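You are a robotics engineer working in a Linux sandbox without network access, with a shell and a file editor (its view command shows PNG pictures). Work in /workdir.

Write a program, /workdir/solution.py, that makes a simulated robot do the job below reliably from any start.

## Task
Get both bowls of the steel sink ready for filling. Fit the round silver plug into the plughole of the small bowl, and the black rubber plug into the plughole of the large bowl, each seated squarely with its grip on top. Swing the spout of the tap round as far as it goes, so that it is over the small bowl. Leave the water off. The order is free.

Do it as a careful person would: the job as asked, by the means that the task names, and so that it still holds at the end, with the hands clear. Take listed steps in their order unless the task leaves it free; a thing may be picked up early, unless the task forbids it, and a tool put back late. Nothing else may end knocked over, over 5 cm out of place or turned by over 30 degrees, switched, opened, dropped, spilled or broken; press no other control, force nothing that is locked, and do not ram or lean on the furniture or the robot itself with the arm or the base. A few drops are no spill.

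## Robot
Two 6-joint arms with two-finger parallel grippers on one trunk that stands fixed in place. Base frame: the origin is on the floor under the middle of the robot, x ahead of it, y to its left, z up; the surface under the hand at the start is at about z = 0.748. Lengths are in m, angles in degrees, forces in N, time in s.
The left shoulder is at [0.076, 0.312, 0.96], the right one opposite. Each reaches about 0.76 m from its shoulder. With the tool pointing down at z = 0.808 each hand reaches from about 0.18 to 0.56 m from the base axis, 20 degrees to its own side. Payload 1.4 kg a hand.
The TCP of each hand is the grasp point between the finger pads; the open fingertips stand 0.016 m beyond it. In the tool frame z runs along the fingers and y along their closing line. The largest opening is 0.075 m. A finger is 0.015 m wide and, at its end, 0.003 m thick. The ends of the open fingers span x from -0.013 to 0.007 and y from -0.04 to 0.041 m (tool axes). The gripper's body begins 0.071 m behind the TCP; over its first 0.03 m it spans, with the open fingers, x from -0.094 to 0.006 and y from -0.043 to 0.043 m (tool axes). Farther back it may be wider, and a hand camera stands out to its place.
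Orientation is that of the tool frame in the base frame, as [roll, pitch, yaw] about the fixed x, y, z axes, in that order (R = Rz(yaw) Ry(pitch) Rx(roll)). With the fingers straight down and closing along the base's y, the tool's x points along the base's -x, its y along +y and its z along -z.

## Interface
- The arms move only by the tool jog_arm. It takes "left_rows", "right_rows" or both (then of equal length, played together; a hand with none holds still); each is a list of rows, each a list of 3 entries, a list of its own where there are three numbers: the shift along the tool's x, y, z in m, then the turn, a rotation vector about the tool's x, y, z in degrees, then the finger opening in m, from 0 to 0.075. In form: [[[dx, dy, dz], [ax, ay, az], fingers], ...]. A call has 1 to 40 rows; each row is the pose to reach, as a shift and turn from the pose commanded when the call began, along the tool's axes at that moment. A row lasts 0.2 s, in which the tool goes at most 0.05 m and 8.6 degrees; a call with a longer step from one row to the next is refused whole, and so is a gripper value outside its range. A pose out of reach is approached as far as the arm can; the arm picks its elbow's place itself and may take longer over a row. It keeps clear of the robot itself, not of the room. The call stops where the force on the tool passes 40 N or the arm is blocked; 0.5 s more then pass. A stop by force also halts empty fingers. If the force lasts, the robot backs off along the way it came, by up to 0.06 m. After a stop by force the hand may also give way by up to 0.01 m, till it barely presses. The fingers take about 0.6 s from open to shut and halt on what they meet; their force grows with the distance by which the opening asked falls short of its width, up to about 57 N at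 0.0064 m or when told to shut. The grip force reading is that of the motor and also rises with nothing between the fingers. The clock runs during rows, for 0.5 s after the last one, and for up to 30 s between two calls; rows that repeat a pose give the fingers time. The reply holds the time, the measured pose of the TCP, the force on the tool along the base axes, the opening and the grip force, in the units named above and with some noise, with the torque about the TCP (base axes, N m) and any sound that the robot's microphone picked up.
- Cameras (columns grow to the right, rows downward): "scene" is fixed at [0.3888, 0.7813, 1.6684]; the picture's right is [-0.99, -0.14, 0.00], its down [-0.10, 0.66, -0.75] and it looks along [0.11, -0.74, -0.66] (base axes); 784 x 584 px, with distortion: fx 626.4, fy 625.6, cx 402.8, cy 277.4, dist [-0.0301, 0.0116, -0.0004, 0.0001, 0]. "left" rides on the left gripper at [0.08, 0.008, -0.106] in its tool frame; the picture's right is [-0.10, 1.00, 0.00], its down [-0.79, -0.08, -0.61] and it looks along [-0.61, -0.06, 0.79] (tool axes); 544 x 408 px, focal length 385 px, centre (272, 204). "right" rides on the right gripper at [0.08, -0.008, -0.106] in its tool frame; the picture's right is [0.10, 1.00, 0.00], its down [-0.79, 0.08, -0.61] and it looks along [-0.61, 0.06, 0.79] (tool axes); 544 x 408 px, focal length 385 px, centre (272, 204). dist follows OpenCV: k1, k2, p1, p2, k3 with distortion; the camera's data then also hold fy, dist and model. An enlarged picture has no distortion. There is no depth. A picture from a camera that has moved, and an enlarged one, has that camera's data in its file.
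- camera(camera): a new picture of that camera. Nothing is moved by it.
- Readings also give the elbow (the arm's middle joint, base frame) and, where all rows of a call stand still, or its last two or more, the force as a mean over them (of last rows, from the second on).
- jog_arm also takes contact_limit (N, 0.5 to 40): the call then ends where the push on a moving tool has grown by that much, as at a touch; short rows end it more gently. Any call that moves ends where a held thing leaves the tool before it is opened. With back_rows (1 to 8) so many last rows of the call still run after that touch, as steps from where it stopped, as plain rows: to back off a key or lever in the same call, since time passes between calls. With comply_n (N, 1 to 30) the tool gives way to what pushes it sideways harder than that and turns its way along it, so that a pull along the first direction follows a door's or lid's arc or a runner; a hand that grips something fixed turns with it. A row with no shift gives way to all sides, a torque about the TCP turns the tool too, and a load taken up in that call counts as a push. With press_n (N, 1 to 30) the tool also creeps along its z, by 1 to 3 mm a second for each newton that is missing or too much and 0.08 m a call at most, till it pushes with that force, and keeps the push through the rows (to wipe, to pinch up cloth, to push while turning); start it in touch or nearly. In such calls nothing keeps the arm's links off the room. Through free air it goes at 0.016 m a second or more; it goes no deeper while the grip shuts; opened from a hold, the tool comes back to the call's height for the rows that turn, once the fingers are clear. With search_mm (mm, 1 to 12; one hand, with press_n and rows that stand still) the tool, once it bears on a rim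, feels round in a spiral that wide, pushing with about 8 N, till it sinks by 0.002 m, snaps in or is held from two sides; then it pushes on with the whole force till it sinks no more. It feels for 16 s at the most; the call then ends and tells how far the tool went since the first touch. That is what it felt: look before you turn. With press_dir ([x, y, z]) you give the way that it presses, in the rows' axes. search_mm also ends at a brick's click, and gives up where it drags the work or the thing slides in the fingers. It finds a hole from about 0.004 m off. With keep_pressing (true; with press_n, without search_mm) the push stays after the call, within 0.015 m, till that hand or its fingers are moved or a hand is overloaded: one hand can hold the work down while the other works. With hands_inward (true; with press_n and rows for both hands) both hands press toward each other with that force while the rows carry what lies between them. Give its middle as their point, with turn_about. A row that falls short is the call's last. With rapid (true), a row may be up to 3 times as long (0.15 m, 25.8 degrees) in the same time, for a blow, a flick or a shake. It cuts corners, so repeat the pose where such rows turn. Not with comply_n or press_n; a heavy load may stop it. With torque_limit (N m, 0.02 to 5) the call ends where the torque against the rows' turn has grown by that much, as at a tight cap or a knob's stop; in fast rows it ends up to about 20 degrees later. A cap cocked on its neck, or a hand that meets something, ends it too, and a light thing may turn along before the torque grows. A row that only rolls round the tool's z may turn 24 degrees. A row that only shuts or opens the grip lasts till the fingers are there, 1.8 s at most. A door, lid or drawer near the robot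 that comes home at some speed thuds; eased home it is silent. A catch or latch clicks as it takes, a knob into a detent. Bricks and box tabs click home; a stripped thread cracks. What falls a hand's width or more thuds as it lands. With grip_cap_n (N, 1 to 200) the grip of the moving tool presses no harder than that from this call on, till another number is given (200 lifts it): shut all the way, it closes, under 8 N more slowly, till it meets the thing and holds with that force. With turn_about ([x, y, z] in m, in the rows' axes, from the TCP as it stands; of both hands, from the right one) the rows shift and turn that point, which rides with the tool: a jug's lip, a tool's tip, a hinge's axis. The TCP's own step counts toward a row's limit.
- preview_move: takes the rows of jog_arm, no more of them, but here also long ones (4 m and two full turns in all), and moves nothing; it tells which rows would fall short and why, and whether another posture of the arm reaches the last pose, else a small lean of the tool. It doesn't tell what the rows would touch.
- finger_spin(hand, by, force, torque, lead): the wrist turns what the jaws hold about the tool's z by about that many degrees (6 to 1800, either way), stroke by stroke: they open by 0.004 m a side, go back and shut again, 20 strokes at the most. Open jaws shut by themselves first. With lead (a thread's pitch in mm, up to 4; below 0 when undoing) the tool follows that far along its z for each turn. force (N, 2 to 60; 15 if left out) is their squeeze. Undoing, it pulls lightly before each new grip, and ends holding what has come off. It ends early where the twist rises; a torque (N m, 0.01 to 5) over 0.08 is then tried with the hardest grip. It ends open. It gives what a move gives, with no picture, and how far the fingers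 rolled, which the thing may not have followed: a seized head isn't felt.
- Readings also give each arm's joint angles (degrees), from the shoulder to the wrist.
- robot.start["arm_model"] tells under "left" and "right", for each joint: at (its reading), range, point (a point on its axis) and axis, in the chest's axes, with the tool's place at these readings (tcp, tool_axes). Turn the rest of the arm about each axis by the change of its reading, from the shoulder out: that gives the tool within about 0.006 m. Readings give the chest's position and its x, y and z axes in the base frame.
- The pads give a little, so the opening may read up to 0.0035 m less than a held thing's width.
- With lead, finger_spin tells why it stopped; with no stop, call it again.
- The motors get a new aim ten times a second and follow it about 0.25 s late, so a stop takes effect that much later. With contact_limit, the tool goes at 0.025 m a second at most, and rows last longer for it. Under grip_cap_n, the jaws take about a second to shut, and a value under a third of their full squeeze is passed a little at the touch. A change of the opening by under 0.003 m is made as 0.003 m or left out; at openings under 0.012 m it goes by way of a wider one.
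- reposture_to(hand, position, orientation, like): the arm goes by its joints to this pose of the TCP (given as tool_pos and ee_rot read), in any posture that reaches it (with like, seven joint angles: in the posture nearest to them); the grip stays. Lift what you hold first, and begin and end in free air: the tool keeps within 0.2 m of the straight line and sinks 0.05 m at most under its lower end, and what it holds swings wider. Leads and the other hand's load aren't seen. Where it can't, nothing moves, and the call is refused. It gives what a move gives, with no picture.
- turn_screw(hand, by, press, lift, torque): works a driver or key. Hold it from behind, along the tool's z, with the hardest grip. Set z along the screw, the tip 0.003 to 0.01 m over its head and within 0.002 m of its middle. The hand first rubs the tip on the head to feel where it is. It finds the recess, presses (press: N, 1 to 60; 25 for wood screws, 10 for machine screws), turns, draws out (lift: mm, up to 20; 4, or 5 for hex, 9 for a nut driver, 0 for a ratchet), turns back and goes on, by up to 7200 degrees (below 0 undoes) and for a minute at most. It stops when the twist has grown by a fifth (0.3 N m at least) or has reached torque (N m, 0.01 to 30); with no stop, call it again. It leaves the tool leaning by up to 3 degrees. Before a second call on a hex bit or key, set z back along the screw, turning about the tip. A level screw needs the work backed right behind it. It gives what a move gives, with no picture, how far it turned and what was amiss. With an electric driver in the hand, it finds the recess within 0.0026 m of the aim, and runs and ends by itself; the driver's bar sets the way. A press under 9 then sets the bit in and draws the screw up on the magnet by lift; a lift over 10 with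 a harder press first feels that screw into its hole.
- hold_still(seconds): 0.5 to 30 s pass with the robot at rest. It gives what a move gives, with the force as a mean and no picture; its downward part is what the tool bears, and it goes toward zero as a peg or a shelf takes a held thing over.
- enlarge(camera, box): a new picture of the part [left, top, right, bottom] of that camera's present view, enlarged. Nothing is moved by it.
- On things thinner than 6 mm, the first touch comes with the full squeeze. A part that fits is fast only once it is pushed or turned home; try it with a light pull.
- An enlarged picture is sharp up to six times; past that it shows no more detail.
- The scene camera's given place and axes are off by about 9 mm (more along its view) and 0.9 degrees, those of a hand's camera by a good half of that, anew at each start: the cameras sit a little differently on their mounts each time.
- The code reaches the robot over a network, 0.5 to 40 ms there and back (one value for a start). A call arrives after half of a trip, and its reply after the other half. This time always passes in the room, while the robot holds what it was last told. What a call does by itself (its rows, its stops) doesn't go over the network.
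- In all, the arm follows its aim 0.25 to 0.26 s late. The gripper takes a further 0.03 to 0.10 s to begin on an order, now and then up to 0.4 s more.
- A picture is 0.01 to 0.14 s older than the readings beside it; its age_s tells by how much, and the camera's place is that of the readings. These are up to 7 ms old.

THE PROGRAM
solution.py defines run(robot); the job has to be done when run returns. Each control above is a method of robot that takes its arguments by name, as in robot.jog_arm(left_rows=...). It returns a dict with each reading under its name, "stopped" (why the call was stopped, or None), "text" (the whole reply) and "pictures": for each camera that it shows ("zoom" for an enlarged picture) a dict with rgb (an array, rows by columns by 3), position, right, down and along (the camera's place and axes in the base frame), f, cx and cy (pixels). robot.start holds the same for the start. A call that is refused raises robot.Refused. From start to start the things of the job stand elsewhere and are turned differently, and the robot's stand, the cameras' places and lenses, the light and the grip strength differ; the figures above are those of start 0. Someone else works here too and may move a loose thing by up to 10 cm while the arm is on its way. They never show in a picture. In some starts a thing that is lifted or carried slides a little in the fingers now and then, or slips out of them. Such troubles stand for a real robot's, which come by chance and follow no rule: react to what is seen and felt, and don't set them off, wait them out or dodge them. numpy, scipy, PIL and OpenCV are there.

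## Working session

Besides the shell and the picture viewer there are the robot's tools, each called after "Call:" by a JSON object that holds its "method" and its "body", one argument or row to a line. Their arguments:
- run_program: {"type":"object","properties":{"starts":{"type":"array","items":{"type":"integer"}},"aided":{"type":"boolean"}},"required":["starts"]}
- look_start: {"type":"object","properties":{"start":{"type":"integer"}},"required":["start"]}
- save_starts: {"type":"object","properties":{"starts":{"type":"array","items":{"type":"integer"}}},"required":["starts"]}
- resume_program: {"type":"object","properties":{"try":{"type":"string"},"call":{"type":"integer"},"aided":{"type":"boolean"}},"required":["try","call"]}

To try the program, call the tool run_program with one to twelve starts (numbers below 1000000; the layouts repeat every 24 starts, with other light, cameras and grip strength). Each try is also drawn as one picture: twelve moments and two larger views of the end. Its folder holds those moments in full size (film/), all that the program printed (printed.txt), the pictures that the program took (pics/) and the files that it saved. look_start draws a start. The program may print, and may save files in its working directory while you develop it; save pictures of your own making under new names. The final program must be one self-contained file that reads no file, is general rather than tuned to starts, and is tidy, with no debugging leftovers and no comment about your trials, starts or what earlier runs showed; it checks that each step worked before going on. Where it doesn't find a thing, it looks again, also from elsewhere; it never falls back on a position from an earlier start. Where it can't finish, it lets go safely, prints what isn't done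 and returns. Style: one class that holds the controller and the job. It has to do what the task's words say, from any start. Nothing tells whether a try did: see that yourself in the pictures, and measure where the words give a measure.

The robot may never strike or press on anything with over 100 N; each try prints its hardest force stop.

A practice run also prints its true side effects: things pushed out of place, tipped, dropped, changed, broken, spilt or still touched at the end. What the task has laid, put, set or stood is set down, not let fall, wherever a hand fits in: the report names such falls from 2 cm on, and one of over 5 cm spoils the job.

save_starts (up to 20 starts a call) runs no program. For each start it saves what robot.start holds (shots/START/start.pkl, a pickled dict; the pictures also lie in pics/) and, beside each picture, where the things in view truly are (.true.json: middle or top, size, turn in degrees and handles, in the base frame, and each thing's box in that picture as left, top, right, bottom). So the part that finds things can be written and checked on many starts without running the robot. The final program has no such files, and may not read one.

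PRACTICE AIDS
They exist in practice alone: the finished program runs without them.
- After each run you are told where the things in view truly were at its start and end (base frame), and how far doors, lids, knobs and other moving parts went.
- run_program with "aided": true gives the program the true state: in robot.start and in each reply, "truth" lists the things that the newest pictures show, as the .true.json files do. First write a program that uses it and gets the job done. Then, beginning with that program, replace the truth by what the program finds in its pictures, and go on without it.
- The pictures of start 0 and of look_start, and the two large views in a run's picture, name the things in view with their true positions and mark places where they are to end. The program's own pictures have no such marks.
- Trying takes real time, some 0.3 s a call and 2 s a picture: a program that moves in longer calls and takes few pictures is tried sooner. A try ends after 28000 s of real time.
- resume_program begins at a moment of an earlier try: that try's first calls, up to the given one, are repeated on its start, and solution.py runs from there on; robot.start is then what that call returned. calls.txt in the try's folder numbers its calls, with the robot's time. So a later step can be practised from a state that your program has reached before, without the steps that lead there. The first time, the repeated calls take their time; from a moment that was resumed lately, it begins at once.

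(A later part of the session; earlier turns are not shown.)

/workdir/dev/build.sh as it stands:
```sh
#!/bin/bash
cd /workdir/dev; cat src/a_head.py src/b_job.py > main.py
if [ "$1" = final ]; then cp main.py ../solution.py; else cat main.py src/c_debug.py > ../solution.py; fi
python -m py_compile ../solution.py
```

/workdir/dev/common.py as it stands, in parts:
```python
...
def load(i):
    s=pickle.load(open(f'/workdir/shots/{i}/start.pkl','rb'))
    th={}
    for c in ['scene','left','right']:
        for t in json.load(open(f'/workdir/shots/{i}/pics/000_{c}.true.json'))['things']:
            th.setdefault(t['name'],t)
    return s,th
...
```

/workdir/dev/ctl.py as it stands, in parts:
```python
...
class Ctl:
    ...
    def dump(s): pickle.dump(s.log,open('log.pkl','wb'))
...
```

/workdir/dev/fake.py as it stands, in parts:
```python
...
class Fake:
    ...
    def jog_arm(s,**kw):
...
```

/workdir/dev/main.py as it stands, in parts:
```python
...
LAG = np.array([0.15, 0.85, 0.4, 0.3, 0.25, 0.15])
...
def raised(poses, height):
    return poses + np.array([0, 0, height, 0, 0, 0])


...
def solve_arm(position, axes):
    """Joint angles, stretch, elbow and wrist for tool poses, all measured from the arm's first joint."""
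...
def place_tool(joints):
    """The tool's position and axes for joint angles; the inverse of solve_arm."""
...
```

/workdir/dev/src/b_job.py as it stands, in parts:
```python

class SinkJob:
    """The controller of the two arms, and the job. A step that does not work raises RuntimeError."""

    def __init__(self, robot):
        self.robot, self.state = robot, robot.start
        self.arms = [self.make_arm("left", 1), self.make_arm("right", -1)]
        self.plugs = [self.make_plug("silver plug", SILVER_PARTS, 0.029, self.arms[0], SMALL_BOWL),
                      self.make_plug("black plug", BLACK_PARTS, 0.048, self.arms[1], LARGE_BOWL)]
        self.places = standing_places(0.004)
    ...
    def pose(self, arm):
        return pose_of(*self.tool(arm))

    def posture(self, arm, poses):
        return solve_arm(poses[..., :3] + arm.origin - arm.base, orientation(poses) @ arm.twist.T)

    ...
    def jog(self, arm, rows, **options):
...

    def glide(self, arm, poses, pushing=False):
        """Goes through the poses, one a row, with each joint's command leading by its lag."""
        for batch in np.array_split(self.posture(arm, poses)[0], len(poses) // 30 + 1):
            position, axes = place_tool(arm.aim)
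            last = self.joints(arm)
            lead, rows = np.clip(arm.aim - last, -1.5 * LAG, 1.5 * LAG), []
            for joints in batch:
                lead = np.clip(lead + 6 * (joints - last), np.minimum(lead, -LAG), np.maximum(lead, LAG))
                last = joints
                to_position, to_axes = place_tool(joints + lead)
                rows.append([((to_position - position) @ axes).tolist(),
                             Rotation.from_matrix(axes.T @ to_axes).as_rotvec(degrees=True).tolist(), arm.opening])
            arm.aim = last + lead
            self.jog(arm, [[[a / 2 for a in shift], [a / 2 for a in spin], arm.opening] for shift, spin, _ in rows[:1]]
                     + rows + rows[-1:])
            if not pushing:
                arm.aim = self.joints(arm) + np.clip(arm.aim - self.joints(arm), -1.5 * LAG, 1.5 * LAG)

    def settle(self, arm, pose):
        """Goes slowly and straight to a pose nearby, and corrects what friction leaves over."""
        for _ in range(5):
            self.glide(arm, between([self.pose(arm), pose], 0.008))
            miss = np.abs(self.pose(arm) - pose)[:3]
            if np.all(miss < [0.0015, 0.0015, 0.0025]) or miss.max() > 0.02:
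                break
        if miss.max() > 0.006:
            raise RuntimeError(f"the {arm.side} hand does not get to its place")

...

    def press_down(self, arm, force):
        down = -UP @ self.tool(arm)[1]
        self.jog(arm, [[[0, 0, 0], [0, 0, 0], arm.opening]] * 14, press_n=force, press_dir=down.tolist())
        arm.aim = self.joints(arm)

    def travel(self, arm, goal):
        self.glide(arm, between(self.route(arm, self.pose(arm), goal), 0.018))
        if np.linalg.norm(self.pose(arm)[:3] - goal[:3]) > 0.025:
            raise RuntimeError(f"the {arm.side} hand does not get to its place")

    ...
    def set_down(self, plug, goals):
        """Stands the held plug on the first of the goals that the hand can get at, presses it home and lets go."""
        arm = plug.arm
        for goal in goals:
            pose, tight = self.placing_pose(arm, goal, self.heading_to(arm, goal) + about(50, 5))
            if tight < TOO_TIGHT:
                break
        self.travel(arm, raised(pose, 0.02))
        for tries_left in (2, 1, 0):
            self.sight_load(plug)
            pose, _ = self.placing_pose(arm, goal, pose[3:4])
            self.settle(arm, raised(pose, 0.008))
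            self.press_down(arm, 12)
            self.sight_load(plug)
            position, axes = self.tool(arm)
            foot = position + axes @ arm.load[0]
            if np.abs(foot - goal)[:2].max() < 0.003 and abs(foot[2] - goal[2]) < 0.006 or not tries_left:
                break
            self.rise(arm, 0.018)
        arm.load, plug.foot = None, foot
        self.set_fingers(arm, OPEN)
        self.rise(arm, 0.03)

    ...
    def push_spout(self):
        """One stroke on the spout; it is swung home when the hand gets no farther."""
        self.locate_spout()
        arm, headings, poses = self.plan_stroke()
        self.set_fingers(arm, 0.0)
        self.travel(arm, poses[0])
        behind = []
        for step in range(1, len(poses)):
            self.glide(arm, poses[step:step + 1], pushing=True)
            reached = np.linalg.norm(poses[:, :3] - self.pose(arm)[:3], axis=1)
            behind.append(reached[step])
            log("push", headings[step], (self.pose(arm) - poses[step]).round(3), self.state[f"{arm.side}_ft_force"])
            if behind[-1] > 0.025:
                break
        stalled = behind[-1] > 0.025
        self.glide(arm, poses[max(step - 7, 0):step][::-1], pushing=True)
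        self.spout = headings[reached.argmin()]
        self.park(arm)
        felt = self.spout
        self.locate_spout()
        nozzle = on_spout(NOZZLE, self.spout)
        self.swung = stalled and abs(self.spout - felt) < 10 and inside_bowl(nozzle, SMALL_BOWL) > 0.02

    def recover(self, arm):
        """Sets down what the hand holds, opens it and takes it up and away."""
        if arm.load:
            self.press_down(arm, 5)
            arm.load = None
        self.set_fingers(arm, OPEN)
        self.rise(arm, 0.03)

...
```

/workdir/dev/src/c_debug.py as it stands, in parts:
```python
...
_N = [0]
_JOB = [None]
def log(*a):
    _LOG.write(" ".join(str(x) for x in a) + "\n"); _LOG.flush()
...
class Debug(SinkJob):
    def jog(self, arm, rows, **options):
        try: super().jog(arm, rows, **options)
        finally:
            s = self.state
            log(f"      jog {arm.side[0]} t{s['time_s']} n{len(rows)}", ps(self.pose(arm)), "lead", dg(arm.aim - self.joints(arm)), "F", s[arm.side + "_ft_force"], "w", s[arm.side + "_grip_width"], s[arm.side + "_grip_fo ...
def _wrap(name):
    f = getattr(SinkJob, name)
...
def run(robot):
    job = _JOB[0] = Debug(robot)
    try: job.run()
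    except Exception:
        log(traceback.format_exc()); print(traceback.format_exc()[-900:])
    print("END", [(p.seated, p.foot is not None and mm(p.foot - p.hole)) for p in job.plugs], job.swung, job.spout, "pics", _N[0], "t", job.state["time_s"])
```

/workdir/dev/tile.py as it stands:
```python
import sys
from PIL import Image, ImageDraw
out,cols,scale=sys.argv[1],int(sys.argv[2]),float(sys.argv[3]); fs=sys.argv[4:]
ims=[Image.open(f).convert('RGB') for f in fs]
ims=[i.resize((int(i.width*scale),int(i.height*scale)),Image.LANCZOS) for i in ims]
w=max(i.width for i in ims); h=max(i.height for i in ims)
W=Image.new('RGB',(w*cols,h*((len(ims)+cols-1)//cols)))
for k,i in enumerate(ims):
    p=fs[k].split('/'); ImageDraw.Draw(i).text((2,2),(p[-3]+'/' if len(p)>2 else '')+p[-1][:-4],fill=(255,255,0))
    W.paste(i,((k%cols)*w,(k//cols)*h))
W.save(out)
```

```bash
cd /workdir/dev; python - <<'E'
s=open('src/b_job.py').read()
a=s.index("    def glide("); b=s.index("    def settle(")
s=s[:a]+'''    def command(self, arm, aims):
        """Plays joint aims as rows; the first step is halved, as it may have friction's slack to take up."""
        position, axes = place_tool(arm.aim)
        rows = []
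        for joints in [(arm.aim + aims[0]) / 2, *aims, aims[-1]]:
            to_position, to_axes = place_tool(joints)
            rows.append([((to_position - position) @ axes).tolist(),
                         Rotation.from_matrix(axes.T @ to_axes).as_rotvec(degrees=True).tolist(), arm.opening])
        arm.aim = aims[-1]
        self.jog(arm, rows)

    def glide(self, arm, poses, pushing=False):
        """Goes through the poses, one a row, with each joint's aim leading by its lag."""
        for batch in np.array_split(self.posture(arm, poses)[0], len(poses) // 30 + 1):
            lead, aims = np.clip(arm.aim - self.joints(arm), -1.5 * LAG, 1.5 * LAG), []
            for joints, step in zip(batch, np.diff(batch, axis=0, prepend=[self.joints(arm)])):
                lead = np.clip(lead + 6 * step, np.minimum(lead, -LAG), np.maximum(lead, LAG))
                aims.append(joints + lead)
            self.command(arm, aims)

    def relax(self, arm):
        """Takes any push off the hand by aiming at where it is."""
        self.command(arm, np.linspace(arm.aim, self.joints(arm), 4)[1:])

'''+s[b:]
a=s.index("    def press_down("); b=s.index("    def travel(")
s=s[:a]+'''    def press_down(self, arm, pose, give):
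        """Lowers the hand through a pose until it stays behind by give, and takes the push off again."""
        for depth in np.arange(0, 0.05, 0.004):
            self.glide(arm, raised(pose, -depth)[None], pushing=True)
            if self.pose(arm)[2] - pose[2] + depth > give:
                break
        self.relax(arm)

'''+s[b:]
s=s.replace("self.press_down(arm, 12)","self.press_down(arm, pose, GIVE)").replace("self.press_down(arm, 5)","self.press_down(arm, self.pose(arm), 0.008)")
s=s.replace("self.settle(arm, raised(pose, 0.008))","self.settle(arm, raised(pose, 0.012))")
s=s.replace("behind[-1] > 0.025","behind[-1] > 0.018").replace('''            log("push", headings[step], (self.pose(arm) - poses[step]).round(3), self.state[f"{arm.side}_ft_force"])\n''','')
s=s.replace("class SinkJob:","GIVE=0.012\nclass SinkJob:")
open('src/b_job.py','w').write(s)
s=open('src/c_debug.py').read()
s=s.replace("""            s = self.state
""","""            s = self.state
            _REC.append(dict(side=arm.side, rows=rows, options=options, aim=arm.aim, load=bool(arm.load), state={k: v for k, v in s.items() if k not in ("pictures", "truth")}))
""").replace("_JOB = [None]","_JOB = [None]\n_REC = []").replace('''    print("END"''','''    pickle.dump((dict((k, v) for k, v in robot.start.items() if k != "pictures"), _REC), open("rec.pkl", "wb"))
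    print("END"''').replace('''s["text"][-400:].replace("\\n", "; ") if options or s["stopped"] else ""''','''[(k, v) for k, v in s.items() if "sound" in k or "hear" in k] or ""''')
open('src/c_debug.py','w').write(s)
E
./build.sh
```

```text
(no output)
```

Call:
{"method": "run_program", "body": {
  "starts": [0]
}}

```text
start 0: the program ran to its end; ended at 254 s after 185 calls; force stops 0; side effects: none; picture: runs/008_start0/film.png
truly, at the start (base frame, m): plug middle [0.491, 0.348, 0.919], turned -136.0 degrees; small bowl plughole top [0.555, 0.1, 0.748], turned -90.0 degrees; large bowl plug middle [0.712, -0.34, 0.776], turned -140.0 degrees; large bowl plughole top [0.585, -0.305, 0.748], turned -90.0 degrees; tap spout middle [0.664, -0.143, 1.017], turned to 50.0 degrees (shut 0.0, open 115.0); pot scraper middle [0.683, -0.184, 0.815], turned -90.0 degrees; mixer tap lever middle [0.787, -0.094, 1.009], turned to -0.0 degrees (shut 0.0, open 28.0); dish liquid bottle middle [0.28, -0.655, 0.852], turned -100.0 degrees
truly, at the end (base frame, m): plug middle [0.555, 0.102, 0.761], turned 180.0 degrees; small bowl plughole top [0.555, 0.1, 0.748], turned -90.0 degrees; large bowl plug middle [0.589, -0.306, 0.776], turned -106.0 degrees; large bowl plughole top [0.585, -0.305, 0.748], turned -90.0 degrees; tap spout middle [0.685, 0.006, 1.017], turned to 115.0 degrees (shut 0.0, open 115.0); garden spray trigger middle [0.065, -0.657, 1.018], turned to -0.0 degrees (shut 0.0, open 20.0); dish liquid bottle middle [0.28, -0.655, 0.852], turned -100.0 degrees; garden spray bottle middle [0.096, -0.666, 0.918], turned -105.0 degrees; lemon cleaner bottle middle [0.243, -0.796, 0.893], turned -10.0 degrees
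truly, parts that move: tap spout turns from 0 (shut) to 115 (open) degrees: 50 at the start, 50 to 115 on the way, 115 at the end; mixer tap lever turns from 0 (shut) to 28 (open) degrees: -0 at the start, -0 to -0 on the way, -0 at the end; garden spray trigger turns from 0 (shut) to 20 (open) degrees: -0 at the start, -0 to -0 on the way, -0 at the end
END [(np.True_, '[2.4,-1.5,-4.1]'), (np.True_, '[4.9,-0.1,-2.0]')] True 136.0 pics 38 t 254.3
```

```bash
cd /workdir/runs/008_start0; grep -v "origin" debug.txt | sed -n '/^fit_plug silver/,/^push_spout/p' | sed -e 's/^ *jog //' -e 's/ w 0.*//' -e 's/, /,/g' -e 's/ plug$//' | grep -v "^sight\|^ *rise" | cut -c1-150 | sed -n '24,175p'
```

```text
   load [12.7,-0.1,23.7] [26.1,-0.9] True
measure_plughole silver
  travel left [-91.8,377.1,112.2][-40.5,14.3,-0.9]
l t49.1 n29 [-92.5,378.4,108.3][-40.4,13.7,-0.9] lead [-0.2,0.2,-0.2,0.0,0.1,0.2] F [-7.0,2.4,-0.9]
   #9 hole None
  travel left [-31.2,478.8,123.0][-23.7,19.1,-0.9]
l t52.9 n10 [-31.4,478.6,119.5][-23.9,18.7,-1.0] lead [0.2,0.2,0.0,-0.4,-0.2,-0.3] F [-6.0,1.1,-1.1]
   #10 hole None
  travel left [-81.7,372.0,58.5][-56.4,14.6,-0.9]
l t58.0 n13 [-81.4,373.4,54.7][-56.2,14.3,-0.9] lead [-0.2,0.3,-0.2,-0.3,0.0,0.2] F [-7.1,3.2,-0.5]
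   #11 hole None
  travel left [-91.8,377.1,112.2][-40.5,14.3,-0.9]
l t62.2 n8 [-92.9,379.1,108.7][-40.6,13.6,-0.8] lead [-0.2,-1.3,0.5,-0.2,0.0,-0.3] F [2.4,0.4,-1.6]
   #12 hole None
set_down silver plug 
  travel left [-28.9,404.8,46.9][-36.7,26.1,-0.9]
l t66.4 n9 [-31.2,405.0,44.2][-36.7,25.9,-1.0] lead [0.2,-0.7,-0.4,0.2,-0.2,-0.1] F [-5.3,1.1,-0.6]
   #13 plug [-32.8,405.3,17.5] tilt [-0.2,1.5] score 0.85
   load [13.2,-0.3,23.6] [24.9,0.2] True
  settle left [-28.2,404.0,39.0][-36.7,24.9,0.2]
l t68.9 n3 [-27.8,406.2,38.9][-36.6,24.8,0.1] lead [-0.4,0.8,-0.5,0.2,0.3,0.0] F [-12.4,4.2,1.1]
l t70.1 n3 [-26.5,404.6,37.8][-36.7,25.1,0.3] lead [-0.3,0.3,0.0,-0.0,0.3,-0.3] F [0.5,0.4,1.5]
l t71.2 n3 [-30.3,405.5,36.2][-36.7,24.4,0.1] lead [-0.3,-0.9,0.0,0.3,0.0,-0.3] F [5.0,-1.3,-1.6]
l t72.4 n3 [-28.6,404.0,39.2][-36.6,24.7,-0.1] lead [-0.3,-1.1,0.0,-0.4,-0.1,-0.2] F [-7.5,2.9,-1.1]
press_down left [-28.2,404.0,27.0][-36.7,24.9,0.2] 0.012
l t73.5 n3 [-28.7,405.0,23.6][-36.6,24.8,0.3] lead [-0.3,0.7,-0.1,0.2,0.1,-0.0] F [-2.3,1.4,1.6]
l t74.7 n3 [-28.8,404.3,23.6][-36.6,24.8,0.2] lead [-0.2,1.0,-0.5,-0.1,-0.3,-0.1] F [-6.5,2.9,2.1]
l t75.8 n3 [-28.6,404.7,23.1][-36.7,24.9,0.1] lead [-0.2,1.5,0.2,-0.8,-0.3,-0.1] F [-3.1,1.5,4.9]
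l t77.0 n3 [-28.3,404.6,23.0][-36.6,24.9,0.1] lead [-0.3,2.1,0.7,-1.6,0.2,-0.1] F [-1.2,1.9,6.2]
l t78.1 n3 [-28.2,404.5,22.5][-36.6,25.0,0.3] lead [-0.2,2.6,0.8,-1.8,0.1,0.1] F [-0.7,0.6,9.0]
l t79.3 n3 [-28.0,404.3,22.2][-36.6,25.1,-0.1] lead [-0.4,2.9,1.1,-2.4,0.0,0.1] F [-3.8,1.2,8.9]
l t80.8 n5 [-27.3,404.5,23.2][-36.5,25.3,-0.0] lead [-0.1,0.1,-0.1,0.1,0.0,0.1] F [0.5,0.6,-0.6]
   #14 plug [-29.5,405.8,-3.1] tilt [-0.1,0.8] score 0.86
   load [13.6,-0.2,22.6] [24.8,0.5] True
l t83.8 n4 [-27.5,404.5,22.9][-36.5,25.3,-0.0] lead [-0.1,0.2,-0.2,0.2,0.0,0.1] F [1.4,-0.9,-0.1]
l t85.6 n6 [-28.8,404.9,51.3][-36.5,25.1,-0.1] lead [-0.0,-0.8,-0.8,0.5,-0.0,0.1] F [0.3,0.0,-2.0]
  travel left [-26.2,403.5,66.9][-36.6,25.3,-0.1]
l t86.8 n3 [-26.6,403.5,65.6][-36.6,25.3,-0.2] lead [-0.2,-1.0,-0.6,0.5,-0.1,-0.1] F [1.2,-0.1,-2.5]
   #15 plug [-27.6,403.5,-4.1] tilt [-1.0,1.3] score 0.85
park left
  travel left [-315.5,681.8,301.6][20.0,25.0,0.0]
l t92.9 n17 [-144.9,523.4,214.9][-9.2,22.5,-0.0] lead [0.1,-0.7,0.5,0.2,0.2,-0.3] F [5.7,-0.6,1.8]
l t96.9 n17 [-317.8,681.8,302.4][19.8,25.5,0.3] lead [0.1,0.0,-0.9,0.4,-0.4,-0.2] F [-1.0,-1.9,-3.6]
locate_plug black
   #16 plug [127.9,-43.8,-8.0] tilt [0.5,0.8] score 0.84
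fit_plug black
pick_up black
r t99.5 n4 [-307.9,-69.2,306.7][-20.0,26.1,-0.0] lead [-0.0,0.1,-0.1,0.2,0.2,-0.1] F [1.1,-0.5,-0.5]
  travel right [-107.0,-0.3,245.0][-1.3,10.6,0.0]
r t103.2 n15 [-109.2,-0.0,244.2][-1.5,10.2,-0.1] lead [0.1,1.0,-0.8,0.1,0.4,-0.4] F [-5.3,0.3,-3.1]
   #17 hole ('[-3.4,12.5,-6.4]','[-0.6,3.1,2.2]')
  travel right [-55.2,-31.8,244.9][-3.3,23.7,0.0]
r t106.3 n7 [-54.8,-32.3,243.2][-3.0,23.5,-0.0] lead [-0.1,0.7,-0.5,-0.3,0.1,0.1] F [-5.5,0.7,-2.3]
   #18 plug [127.9,-37.0,-1.8] tilt [-0.8,-0.9] score 0.80
  travel right [88.8,-35.0,82.5][-3.2,46.5,0.0]
r t111.4 n15 [89.9,-34.2,81.9][-3.4,46.8,-0.0] lead [0.0,0.8,-0.6,0.3,0.0,-0.1] F [-10.1,1.0,1.5]
   #19 plug [130.5,-38.4,-6.4] tilt [-1.8,-0.3] score 0.84
  travel right [130.5,-38.4,66.6][-3.3,50.0,0.0]
r t114.4 n5 [129.3,-38.0,67.9][-3.4,49.7,0.1] lead [-0.2,1.1,-0.7,-0.0,0.3,-0.3] F [-6.9,0.5,0.4]
  settle right [130.5,-38.4,41.6][-3.3,50.0,0.0]
r t116.1 n6 [128.7,-38.5,38.1][-3.4,49.6,0.1] lead [-0.2,1.0,-0.1,-0.1,0.2,-0.3] F [-0.3,0.8,1.2]
r t117.3 n3 [129.0,-38.2,38.4][-3.1,49.4,0.1] lead [0.0,0.3,-0.1,-0.2,-0.1,-0.1] F [-1.6,0.3,1.4]
r t118.5 n3 [129.3,-37.5,38.4][-3.3,49.7,-0.2] lead [0.0,-1.0,0.0,-0.1,-0.0,0.2] F [0.9,-0.1,-2.0]
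r t119.6 n3 [130.2,-39.0,41.7][-3.3,50.1,-0.1] lead [-0.1,-0.7,-1.0,0.7,0.3,0.3] F [4.2,-0.4,-1.6]
   #20 plug [130.5,-41.7,-5.9] tilt [-1.5,-0.4] score 0.70
r t123.0 n4 [130.9,-39.5,43.7][-3.3,50.1,-0.1] lead [-0.1,-0.8,-0.3,0.2,0.3,0.4] F [2.4,0.0,-0.2]
r t124.6 n5 [128.0,-39.0,57.0][-3.3,49.2,-0.2] lead [-0.1,-1.3,-0.6,0.0,0.3,0.2] F [10.6,-0.6,-3.8]
   #21 plug [131.8,-41.5,3.9] tilt [8.4,-1.7] score 0.21
   #22 plug [136.5,-41.7,2.5] tilt [2.6,-1.6] score 0.16
   load [38.2,-0.0,31.6] [50.1,-0.1] False
measure_plughole black
  travel right [11.7,-80.1,79.5][24.8,33.6,-0.1]
r t130.1 n11 [11.2,-79.7,80.2][24.5,33.5,0.0] lead [-0.2,-1.2,0.4,0.1,0.4,-0.5] F [4.6,0.2,-0.9]
   #23 hole ('[1.3,-1.4,0.2]','[2.3,-0.4,0.3]')
set_down black plug 
  travel right [0.2,0.2,69.6][29.5,50.1,-0.1]
r t133.3 n8 [-2.4,0.9,67.2][29.5,49.6,-0.1] lead [0.0,-1.1,0.0,-0.4,0.6,0.3] F [4.2,-1.3,-2.8]
   #24 plug [-11.0,9.1,17.7] tilt [-3.0,1.5] score 0.32
   #25 plug [-18.2,6.8,21.5] tilt [-0.3,-0.3] score 0.33
   load [38.2,-0.0,31.6] [50.1,-0.1] False
  settle right [0.2,0.2,61.6][29.5,50.1,-0.1]
r t137.3 n3 [-0.4,-0.8,58.4][29.2,50.0,-0.0] lead [-0.1,0.5,-0.5,-0.0,0.5,0.0] F [-5.5,0.8,2.2]
r t138.5 n3 [-1.5,1.9,58.5][29.7,49.7,0.3] lead [0.0,-1.2,-0.4,-0.0,0.3,-0.2] F [1.2,-0.3,-2.6]
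r t139.6 n3 [0.3,-1.0,62.2][29.5,50.1,-0.5] lead [-0.1,-1.0,-0.1,-0.3,-0.1,0.1] F [3.6,-1.3,-1.6]
press_down right [0.2,0.2,49.6][29.5,50.1,-0.1] 0.012
r t140.8 n3 [-2.4,1.4,45.7][29.5,49.7,0.1] lead [-0.0,0.7,-0.1,-0.1,0.5,0.1] F [0.3,-0.8,1.5]
r t141.9 n3 [-1.9,0.0,45.5][29.6,49.9,-0.0] lead [-0.1,1.1,-0.7,-0.6,0.3,0.0] F [-5.1,0.7,3.8]
r t143.1 n3 [-0.5,1.0,45.3][29.5,50.0,0.2] lead [0.1,1.6,-0.4,-1.4,-0.3,0.0] F [-6.8,0.3,4.7]
r t144.2 n3 [0.4,1.0,44.5][29.7,50.6,0.3] lead [0.1,2.1,0.5,-1.2,-0.9,-0.4] F [-3.6,0.7,6.2]
r t145.4 n3 [1.9,2.1,43.9][29.6,51.2,0.2] lead [0.2,2.5,0.4,-0.6,-1.2,-0.8] F [-4.3,-1.3,7.6]
r t146.5 n3 [5.8,2.1,43.7][29.9,52.1,0.0] lead [0.3,2.5,0.1,-0.2,-1.7,-0.7] F [-6.6,-0.3,8.9]
r t148.1 n5 [6.2,2.0,44.8][29.9,52.4,0.0] lead [0.1,0.1,-0.1,0.3,-0.2,-0.1] F [1.9,-0.8,0.5]
   #26 plug [3.5,13.4,-5.5] tilt [-5.9,-1.8] score 0.23
   #27 plug [3.9,13.6,-5.7] tilt [-6.1,-1.9] score 0.24
   load [38.2,-0.0,31.6] [50.1,-0.1] False
r t152.2 n5 [3.6,2.4,59.0][30.0,52.0,0.2] lead [0.0,-1.0,-0.9,0.5,-0.1,-0.0] F [-0.3,0.2,-2.1]
   #28 plug [-2.1,12.7,10.0] tilt [-4.7,-2.9] score 0.31
   #29 plug [-5.6,11.1,10.7] tilt [-4.9,-0.7] score 0.33
   load [38.2,-0.0,31.6] [50.1,-0.1] False
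  settle right [0.2,0.2,61.6][29.5,50.1,-0.1]
r t156.0 n3 [-0.5,0.3,61.1][29.6,50.0,0.2] lead [0.2,-1.1,-0.4,0.0,-0.5,-0.1] F [0.1,-0.7,-3.0]
press_down right [0.2,0.2,49.6][29.5,50.1,-0.1] 0.012
r t157.2 n3 [-2.2,1.5,46.2][29.6,49.7,0.3] lead [0.1,0.6,0.2,-0.4,-0.4,0.1] F [-0.4,0.1,2.0]
r t158.3 n3 [2.2,-0.6,47.5][29.4,50.4,-0.3] lead [-0.1,0.9,-0.1,-0.4,-0.4,-0.0] F [-2.1,0.7,1.9]
r t159.5 n3 [1.5,0.7,45.3][29.5,50.4,-0.3] lead [0.1,1.2,0.5,-0.6,-0.4,-0.2] F [-0.6,-0.4,4.9]
r t160.6 n3 [2.7,-0.3,44.9][29.6,51.1,-0.4] lead [0.0,2.0,0.4,-0.1,-0.8,-0.3] F [-1.9,0.8,5.2]
r t161.8 n3 [3.6,1.3,44.5][29.7,51.2,-0.3] lead [0.2,2.4,0.3,-0.6,-0.9,-0.4] F [-6.4,-0.8,6.8]
r t162.9 n3 [6.1,1.8,43.7][29.8,52.0,-0.5] lead [0.2,2.6,0.5,0.0,-1.2,-0.6] F [-4.2,-0.6,8.5]
r t164.5 n5 [6.5,2.1,45.1][29.9,52.2,-0.6] lead [0.0,0.1,-0.0,0.1,-0.1,0.0] F [1.0,-0.8,0.6]
   #30 plug [1.8,12.3,-4.5] tilt [-5.9,-2.3] score 0.25
   #31 plug [5.0,13.4,-3.3] tilt [-2.9,-7.4] score 0.27
   load [38.2,-0.0,31.6] [50.1,-0.1] False
r t168.7 n5 [4.1,2.0,59.0][29.8,51.7,-0.4] lead [-0.0,-1.1,-0.8,0.4,0.1,0.0] F [-0.7,0.5,-3.4]
   #32 plug [-6.9,9.6,11.3] tilt [-4.4,-0.7] score 0.36
   #33 plug [-6.7,9.6,11.1] tilt [-4.8,0.0] score 0.35
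   load [38.2,-0.0,31.6] [50.1,-0.1] False
  settle right [0.2,0.2,61.6][29.5,50.1,-0.1]
r t172.4 n3 [-0.1,0.1,60.8][29.7,50.2,-0.1] lead [0.1,-1.2,-0.7,0.5,-0.4,0.0] F [-1.1,0.2,-2.9]
press_down right [0.2,0.2,49.6][29.5,50.1,-0.1] 0.012
r t173.6 n3 [-1.5,0.5,47.6][29.3,49.5,-0.2] lead [-0.0,0.8,0.3,-0.6,0.2,0.1] F [0.6,-1.5,1.5]
r t174.7 n3 [-0.7,-0.5,46.1][29.5,49.9,-0.1] lead [-0.1,1.0,0.2,-0.9,0.3,0.0] F [-2.1,1.0,2.9]
r t175.9 n3 [1.4,1.5,45.1][29.6,50.7,-0.4] lead [0.0,1.5,0.1,0.1,0.2,-0.0] F [-0.9,-0.5,3.1]
r t177.0 n3 [3.4,0.3,44.9][29.6,51.1,-0.2] lead [-0.0,1.9,-0.2,-0.2,-0.7,-0.4] F [-0.4,0.1,3.5]
r t178.2 n3 [4.2,1.2,44.1][29.8,51.6,-0.5] lead [0.2,2.3,0.3,0.2,-1.1,-0.4] F [-2.2,-0.9,7.3]
r t179.3 n3 [6.1,1.5,43.8][29.8,51.9,-0.5] lead [0.2,2.6,0.1,-0.0,-1.2,-0.5] F [-5.5,-0.2,7.8]
r t180.9 n5 [6.5,0.6,44.9][29.8,52.1,-0.6] lead [0.1,0.1,-0.0,0.1,-0.2,0.1] F [1.5,-0.4,-0.1]
   #34 plug [2.0,10.8,-4.7] tilt [-5.7,-2.2] score 0.25
   #35 plug [2.1,10.9,-4.8] tilt [-5.7,-2.5] score 0.27
   load [38.2,-0.0,31.6] [50.1,-0.1] False
r t185.2 n4 [6.2,1.0,44.6][29.9,52.1,-0.5] lead [0.1,0.1,-0.1,0.1,-0.2,0.1] F [1.9,0.0,1.1]
r t187.0 n6 [5.4,1.0,72.8][29.7,51.9,-0.6] lead [0.0,-0.9,-0.7,0.6,0.1,0.0] F [-0.8,-0.3,-1.6]
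  travel right [-18.4,-20.2,84.4][36.7,41.2,-0.6]
r t188.6 n5 [-18.2,-20.9,85.5][36.8,41.3,-0.6] lead [-0.0,0.7,-0.5,0.3,-0.4,0.0] F [-9.0,3.0,0.0]
   #36 plug [4.9,-0.1,-2.0] tilt [-0.7,-1.2] score 0.82
park right
  travel right [-318.3,-75.4,305.0][-20.0,25.0,0.0]
r t197.1 n28 [-319.8,-75.6,305.6][-20.4,25.5,-0.4] lead [-0.3,-0.1,-0.8,0.5,0.2,-0.3] F [2.6,0.8,-0.4]
push_spout
```

```bash
cd /workdir/runs/008_start0; python /workdir/dev/tile.py /tmp/t.png 4 0.8 dbg_006.jpg dbg_008.jpg dbg_009.jpg dbg_010.jpg dbg_011.jpg dbg_014.jpg dbg_019.jpg dbg_020.jpg dbg_021.jpg dbg_023.jpg dbg_026.jpg dbg_036.jpg; grep -v "origin" debug.txt | sed -n '/^fit_plug silver/,/^measure/p' | sed -e 's/^ *jog //' -e 's/, /,/g' | grep -v "^sight\|^ *rise" | cut -c1-150 | tail -19
```

```text
  travel left [-199.3,651.5,294.3][7.9,16.1,0.0]
l t23.1 n18 [-200.6,650.4,297.0][7.7,16.3,-0.2] lead [0.2,-0.5,-0.3,0.0,-0.2,0.1] F [-3.3,0.2,-4.7] w 0.06 0.1   
   #4 plug [-89.6,648.5,154.1] tilt [-0.2,0.5] score 0.69
  travel left [-87.5,648.9,224.9][11.1,22.2,0.0]
l t27.3 n10 [-87.7,649.3,222.9][11.0,21.8,0.1] lead [-0.2,0.5,-0.3,-0.4,0.2,-0.3] F [-3.8,-0.2,-0.8] w 0.06 0.1   
   #5 plug [-26.6,601.1,156.5] tilt [0.2,-4.3] score 0.60
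  travel left [-29.8,600.7,227.2][9.9,26.2,0.0]
l t31.6 n8 [-30.0,601.1,226.9][10.1,25.6,-0.0] lead [-0.2,0.0,1.0,-0.9,0.4,-0.2] F [-7.1,0.1,-2.9] w 0.06 0.1   
   #6 plug [-21.1,602.5,153.2] tilt [-0.7,-0.2] score 0.80
  travel left [-21.1,602.5,207.2][5.1,26.0,0.0]
l t34.4 n4 [-22.3,602.3,202.6][5.1,25.3,0.1] lead [0.2,0.5,0.3,-0.5,-0.4,0.2] F [-7.7,-0.6,-2.7] w 0.06 0.0   
  settle left [-21.1,602.5,182.2][5.1,26.0,0.0]
l t36.0 n5 [-20.6,602.3,180.7][5.1,26.0,-0.4] lead [0.1,-1.0,0.3,-0.2,0.0,0.3] F [7.6,0.0,1.5] w 0.06 0.1   
   #7 plug [-22.2,603.9,153.6] tilt [1.3,0.3] score 0.69
l t39.0 n4 [-20.6,602.6,180.8][5.1,26.0,-0.2] lead [0.1,-1.0,0.4,-0.3,-0.2,0.2] F [5.8,0.2,0.6] w 0.0194 56.8   
l t40.6 n5 [-22.2,602.9,194.4][5.1,25.4,-0.2] lead [0.1,0.8,-1.7,1.0,-0.1,0.2] F [-4.8,0.1,-2.7] w 0.0194 57.1   
   #8 plug [-23.5,602.6,167.5] tilt [0.8,-0.6] score 0.67
   load [12.7,-0.1,23.7] [26.1,-0.9] True
measure_plughole silver plug
```

View /tmp/t.png

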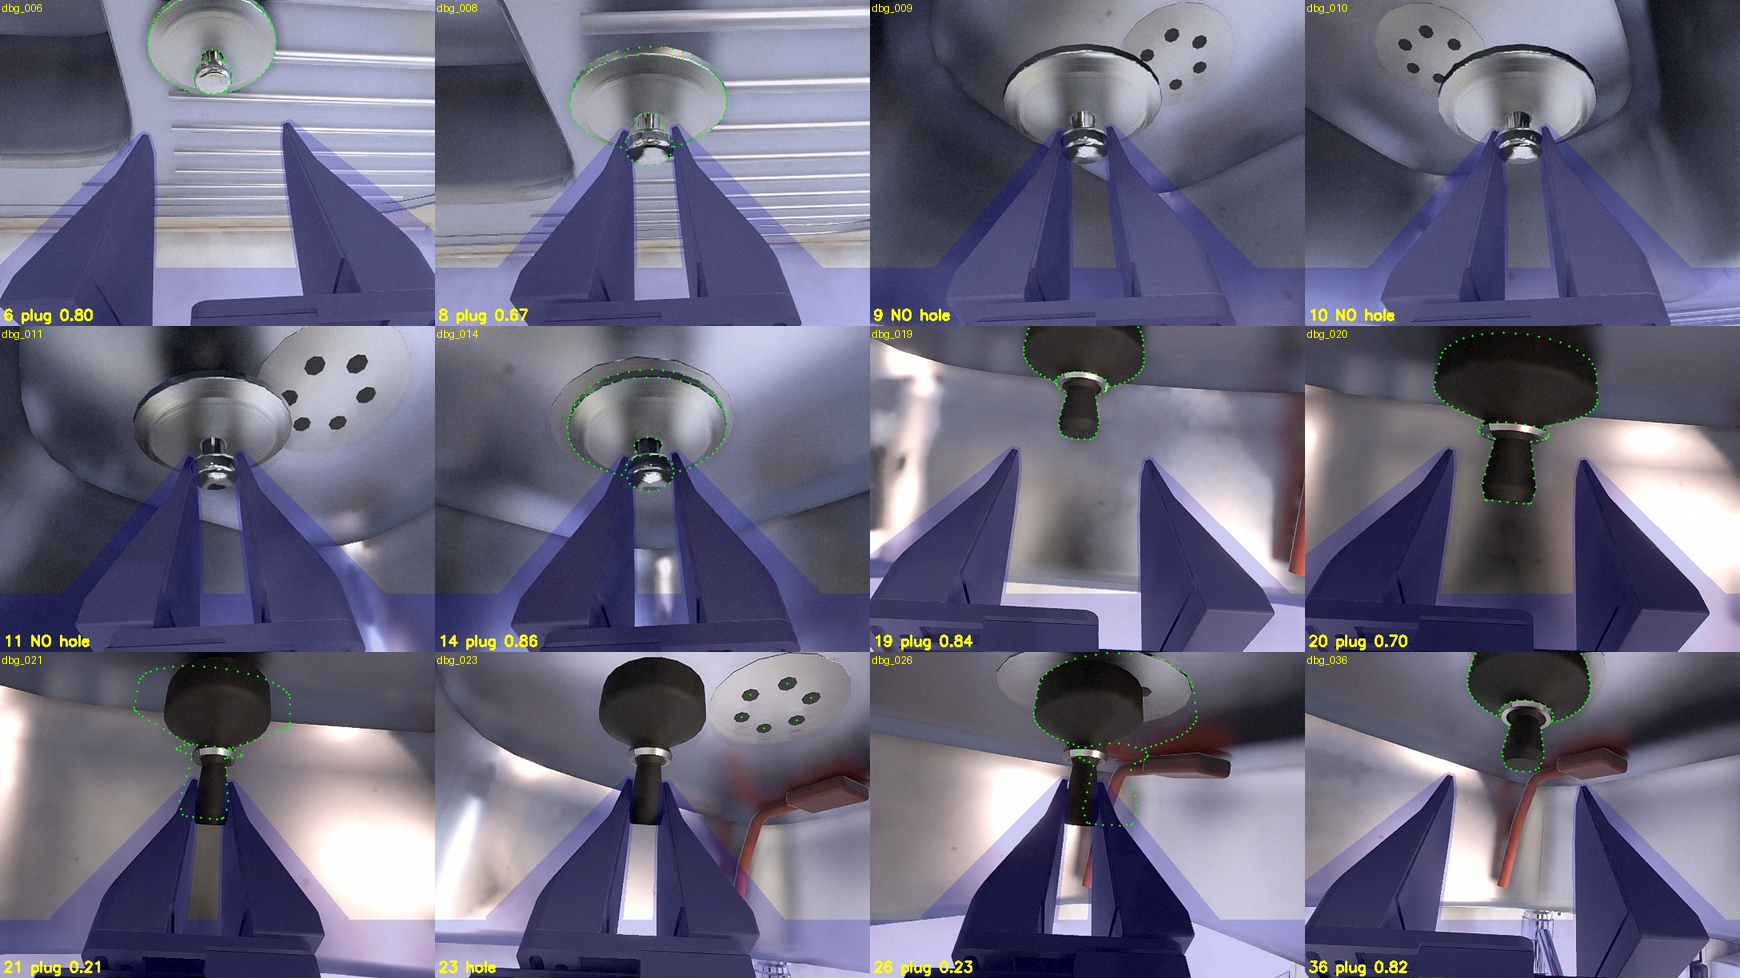

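```bash
cd /workdir/dev; cat > lag.py <<'E'
import sys,pickle
from main import *
for run in sys.argv[1:]:
  st,rec=pickle.load(open(f'/workdir/runs/{run}/rec.pkl','rb'))
  def q(s,h): return solve_arm(np.array(s[h+'_tool_pos'])-[.06,.3 if h=='left' else -.3,.96],Rotation.from_euler('xyz',s[h+'_ee_rot'],degrees=True).as_matrix())[0]
  for h in['left','right']:
    prev=q(st,h); D=[]; pa=prev
    for r in rec:
        if r['side']!=h: continue
        now=q(r['state'],h); D.append(np.r_[now-prev,r['aim']-now,r['aim']-pa,len(r['rows']),r['state'][h+'_ft_force'][2]]); prev=now; pa=r['aim']
    D=np.array(D); out=[]
    for j in range(6):
        ok=(np.abs(D[:,6:12]).max(1)<1.8)&(D[:,18]<8)&(D[:,19]<3)
        p=D[ok&(D[:,j]>.35),6+j]; n=D[ok&(D[:,j]<-.35),6+j]
        out.append(f'[{np.mean(p):.2f}±{np.std(p):.2f} {np.mean(n):.2f}±{np.std(n):.2f}]' if len(p) and len(n) else '-')
    print(run,h,*out)
E
python lag.py 008_start0; grep "jog r" ../runs/008_start0/debug.txt | grep -o "w 0.0[0-9]* [0-9.]*" | sort | uniq -c | sort -rn | head -5; python - <<'E'
import pickle
st,rec=pickle.load(open('/workdir/runs/008_start0/rec.pkl','rb'))
print(rec[25]['state']['text'])
E
```

```text
008_start0 left - [0.70±0.13 -0.90±0.11] [0.14±0.18 -0.73±0.55] [0.36±0.46 -0.13±0.24] [0.30±0.02 -0.18±0.19] -
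008_start0 right [0.36±0.10 -0.06±0.03] [0.76±0.18 -1.11±0.16] [0.23±0.23 -0.69±0.29] [0.08±0.32 -0.47±0.53] [0.26±0.00 0.20±0.34] [0.23±0.27 -0.00±0.06]
      9 w 0.0 43.8
      7 w 0.06 0.1
      6 w 0.06 0.0
      6 w 0.0 43.7
      5 w 0.0137 57.2
time_s: 79.3
left_tool_pos: [0.5575, 0.1025, 0.7706]
left_ee_rot: [-176.7, 22.1, 146.7]
left_ft_force: [-3.8, 1.2, 8.9]
left_wrist_torque: [-0.03, 0.17, 0.03]
left_grip_width: 0.019
left_grip_force: 57.4
left_joint angles: [20.1, 60.7, 0.0, 61.4, 37.0, 81.9, -12.4]
left_elbow: [0.2949, 0.214, 1.089]
right_tool_pos: [0.2689, -0.3802, 1.0544]
right_ee_rot: [179.9, 26.1, 160.0]
right_ft_force: [0.6, 0.5, -0.2]
right_wrist_torque: [0.0, -0.03, -0.05]
right_grip_width: 0.0749
right_grip_force: 0.0
right_joint angles: [-21.2, -22.2, 0.0, 106.2, 69.9, 89.4, -1.1]
right_elbow: [-0.014, -0.271, 1.204]
left joints allow a turn about the tool's z of: [100.0, -130.0]
chest position: [-0.0001, 0.0, 0.9598]
chest axes: [[1.0, 0.0, 0.0002], [0.0, 1.0, 0.0], [-0.0002, 0.0, 1.0]]
```

```bash
cd /workdir; grep -n " 79.3 s\| 143.1 s" runs/008_start0/calls.txt; cat > solution.py <<'E'
import numpy as np
from scipy.spatial.transform import Rotation as Rot
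def run(robot):
    s=robot.start; h='left' if s['left_grip_width']<0.03 else 'right'
    def rep(t): print(t,s[h+'_tool_pos'],s[h+'_ee_rot'],s[h+'_ft_force'],s['stopped'],[l for l in s['text'].split('\n') if not l.startswith(('left','right','chest','time'))])
    rep('start')
    for f in (18,30):
        down=-Rot.from_euler('xyz',s[h+'_ee_rot'],degrees=True).as_matrix()[2]
        s=robot.jog_arm(**{h+'_rows':[[[0,0,0],[0,0,0],0]]*15},press_n=f,press_dir=down.tolist()); rep(f)
    for k in range(7):
        s=robot.jog_arm(**{h+'_rows':[[(-0.012*down).tolist(),[0,0,0],0]]*2}); rep('up')
E
```

```text
50:50 79.3 s jog_arm
98:98 143.1 s jog_arm
```

Call:
{"method": "resume_program", "body": {
  "try": "008_start0",
  "call": 50
}}

```text
start 0: the program ran to its end; ended at 93 s after 9 calls; force stops 0; side effects: trough drain plug is still touched; mixer spout was not taken as far as it goes; picture: runs/009_start0/film.png
truly, at the start (base frame, m): plug middle [0.491, 0.348, 0.919], turned -136.0 degrees; small bowl plughole top [0.555, 0.1, 0.748], turned -90.0 degrees; large bowl plug middle [0.712, -0.34, 0.776], turned -140.0 degrees; large bowl plughole top [0.585, -0.305, 0.748], turned -90.0 degrees; tap spout middle [0.664, -0.143, 1.017], turned to 50.0 degrees (shut 0.0, open 115.0); pot scraper middle [0.683, -0.184, 0.815], turned -90.0 degrees; mixer tap lever middle [0.787, -0.094, 1.009], turned to -0.0 degrees (shut 0.0, open 28.0); dish liquid bottle middle [0.28, -0.655, 0.852], turned -100.0 degrees
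truly, at the end (base frame, m): plug middle [0.561, 0.099, 0.762], turned 180.0 degrees; small bowl plughole top [0.555, 0.1, 0.748], turned -90.0 degrees; large bowl plug middle [0.712, -0.34, 0.776], turned -140.0 degrees; large bowl plughole top [0.585, -0.305, 0.748], turned -90.0 degrees; tap spout middle [0.664, -0.143, 1.017], turned to 50.0 degrees (shut 0.0, open 115.0); pot scraper middle [0.683, -0.184, 0.815], turned -90.0 degrees; garden spray trigger middle [0.065, -0.657, 1.018], turned to -0.0 degrees (shut 0.0, open 20.0); dish liquid bottle middle [0.28, -0.655, 0.852], turned -100.0 degrees; garden spray bottle middle [0.096, -0.666, 0.918], turned -105.0 degrees; mixer tap lever middle [0.787, -0.094, 1.009], turned to -0.0 degrees (shut 0.0, open 28.0); lemon cleaner bottle middle [0.243, -0.796, 0.893], turned -10.0 degrees
truly, parts that move: tap spout turns from 0 (shut) to 115 (open) degrees: 50 at the start, 50 to 50 on the way, 50 at the end; mixer tap lever turns from 0 (shut) to 28 (open) degrees: -0 at the start, -0 to -0 on the way, -0 at the end; garden spray trigger turns from 0 (shut) to 20 (open) degrees: -0 at the start, -0 to -0 on the way, -0 at the end
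start [0.5575, 0.1025, 0.7703] [-176.7, 22.1, 146.7] [-3.7, 2.3, 8.5] None []
18 [0.5589, 0.1019, 0.769] [-176.8, 22.4, 146.6] [-10.4, 4.1, 18.2] None []
30 [0.5625, 0.1003, 0.7661] [-176.7, 22.7, 146.9] [-9.0, 4.8, 29.0] None []
up [0.5629, 0.0999, 0.7666] [-176.7, 22.9, 146.8] [-4.3, 3.1, 24.6] None []
up [0.5633, 0.0996, 0.7672] [-176.8, 23.0, 146.8] [-3.6, 1.5, 21.7] None []
up [0.5637, 0.0994, 0.7677] [-176.8, 23.3, 146.8] [-1.1, 0.8, 17.2] None []
up [0.5641, 0.0992, 0.7682] [-176.8, 23.4, 146.8] [2.2, 1.2, 13.5] None []
up [0.5642, 0.0992, 0.7687] [-176.9, 23.6, 146.8] [3.1, 0.2, 9.1] None []
up [0.5645, 0.0992, 0.7692] [-176.9, 23.6, 146.8] [5.2, -1.4, 6.0] None []
up [0.5645, 0.0991, 0.7697] [-176.8, 23.6, 146.8] [-0.8, 0.5, 1.1] None []
```

Call:
{"method": "resume_program", "body": {
  "try": "008_start0",
  "call": 98
}}

```text
start 0: the program ran to its end; ended at 157 s after 9 calls; force stops 0; side effects: plug large is still touched; mixer spout was not taken as far as it goes; picture: runs/010_start0/film.png
truly, at the start (base frame, m): plug middle [0.491, 0.348, 0.919], turned -136.0 degrees; small bowl plughole top [0.555, 0.1, 0.748], turned -90.0 degrees; large bowl plug middle [0.712, -0.34, 0.776], turned -140.0 degrees; large bowl plughole top [0.585, -0.305, 0.748], turned -90.0 degrees; tap spout middle [0.664, -0.143, 1.017], turned to 50.0 degrees (shut 0.0, open 115.0); pot scraper middle [0.683, -0.184, 0.815], turned -90.0 degrees; mixer tap lever middle [0.787, -0.094, 1.009], turned to -0.0 degrees (shut 0.0, open 28.0); dish liquid bottle middle [0.28, -0.655, 0.852], turned -100.0 degrees
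truly, at the end (base frame, m): plug middle [0.555, 0.102, 0.761], turned 180.0 degrees; small bowl plughole top [0.555, 0.1, 0.748], turned -90.0 degrees; large bowl plug middle [0.632, -0.301, 0.82], turned -103.0 degrees; large bowl plughole top [0.585, -0.305, 0.748], turned -90.0 degrees; tap spout middle [0.664, -0.143, 1.017], turned to 50.0 degrees (shut 0.0, open 115.0); pot scraper middle [0.683, -0.184, 0.815], turned -90.0 degrees; mixer tap lever middle [0.787, -0.094, 1.009], turned to -0.0 degrees (shut 0.0, open 28.0)
truly, parts that move: tap spout turns from 0 (shut) to 115 (open) degrees: 50 at the start, 50 to 50 on the way, 50 at the end; mixer tap lever turns from 0 (shut) to 28 (open) degrees: -0 at the start, -0 to -0 on the way, -0 at the end; garden spray trigger turns from 0 (shut) to 20 (open) degrees: -0 at the start, -0 to -0 on the way, -0 at the end
start [0.589, -0.3032, 0.7903] [-179.9, 48.6, -148.3] [-3.4, 0.9, 3.6] None []
18 [0.6204, -0.3004, 0.7862] [-174.1, 56.6, -142.0] [-10.3, -0.8, 15.0] None []
30 [0.649, -0.3004, 0.7768] [-160.9, 63.8, -128.9] [-19.1, -0.3, 30.1] None []
up [0.6508, -0.3005, 0.7823] [-159.7, 64.0, -127.9] [-11.8, 0.8, 22.9] None []
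up [0.6542, -0.2986, 0.7887] [-157.3, 65.1, -125.0] [1.5, -0.8, 0.3] stopped in row 2 (right hand): the arm was blocked (hand on something outside); the commanded pose is now the measured one ['stops so far: 1', 'stopped in row 2 (right hand): the arm was blocked (hand on something outside); the commanded pose is now the measured one']
up [0.6496, -0.3009, 0.788] [-159.7, 64.1, -127.8] [5.2, -0.4, -3.4] None ['stops so far: 1']
up [0.645, -0.2998, 0.7962] [-161.6, 63.5, -129.5] [4.4, -0.6, -2.9] None ['stops so far: 1']
up [0.6434, -0.2989, 0.8086] [-161.3, 63.6, -129.2] [3.2, -0.5, -3.2] None ['stops so far: 1']
up [0.642, -0.2991, 0.8198] [-161.4, 63.5, -129.3] [6.0, -1.9, -4.4] None ['stops so far: 1']
up [0.6398, -0.2998, 0.8317] [-161.4, 63.5, -129.5] [3.3, -1.2, -2.9] None ['stops so far: 1']
```

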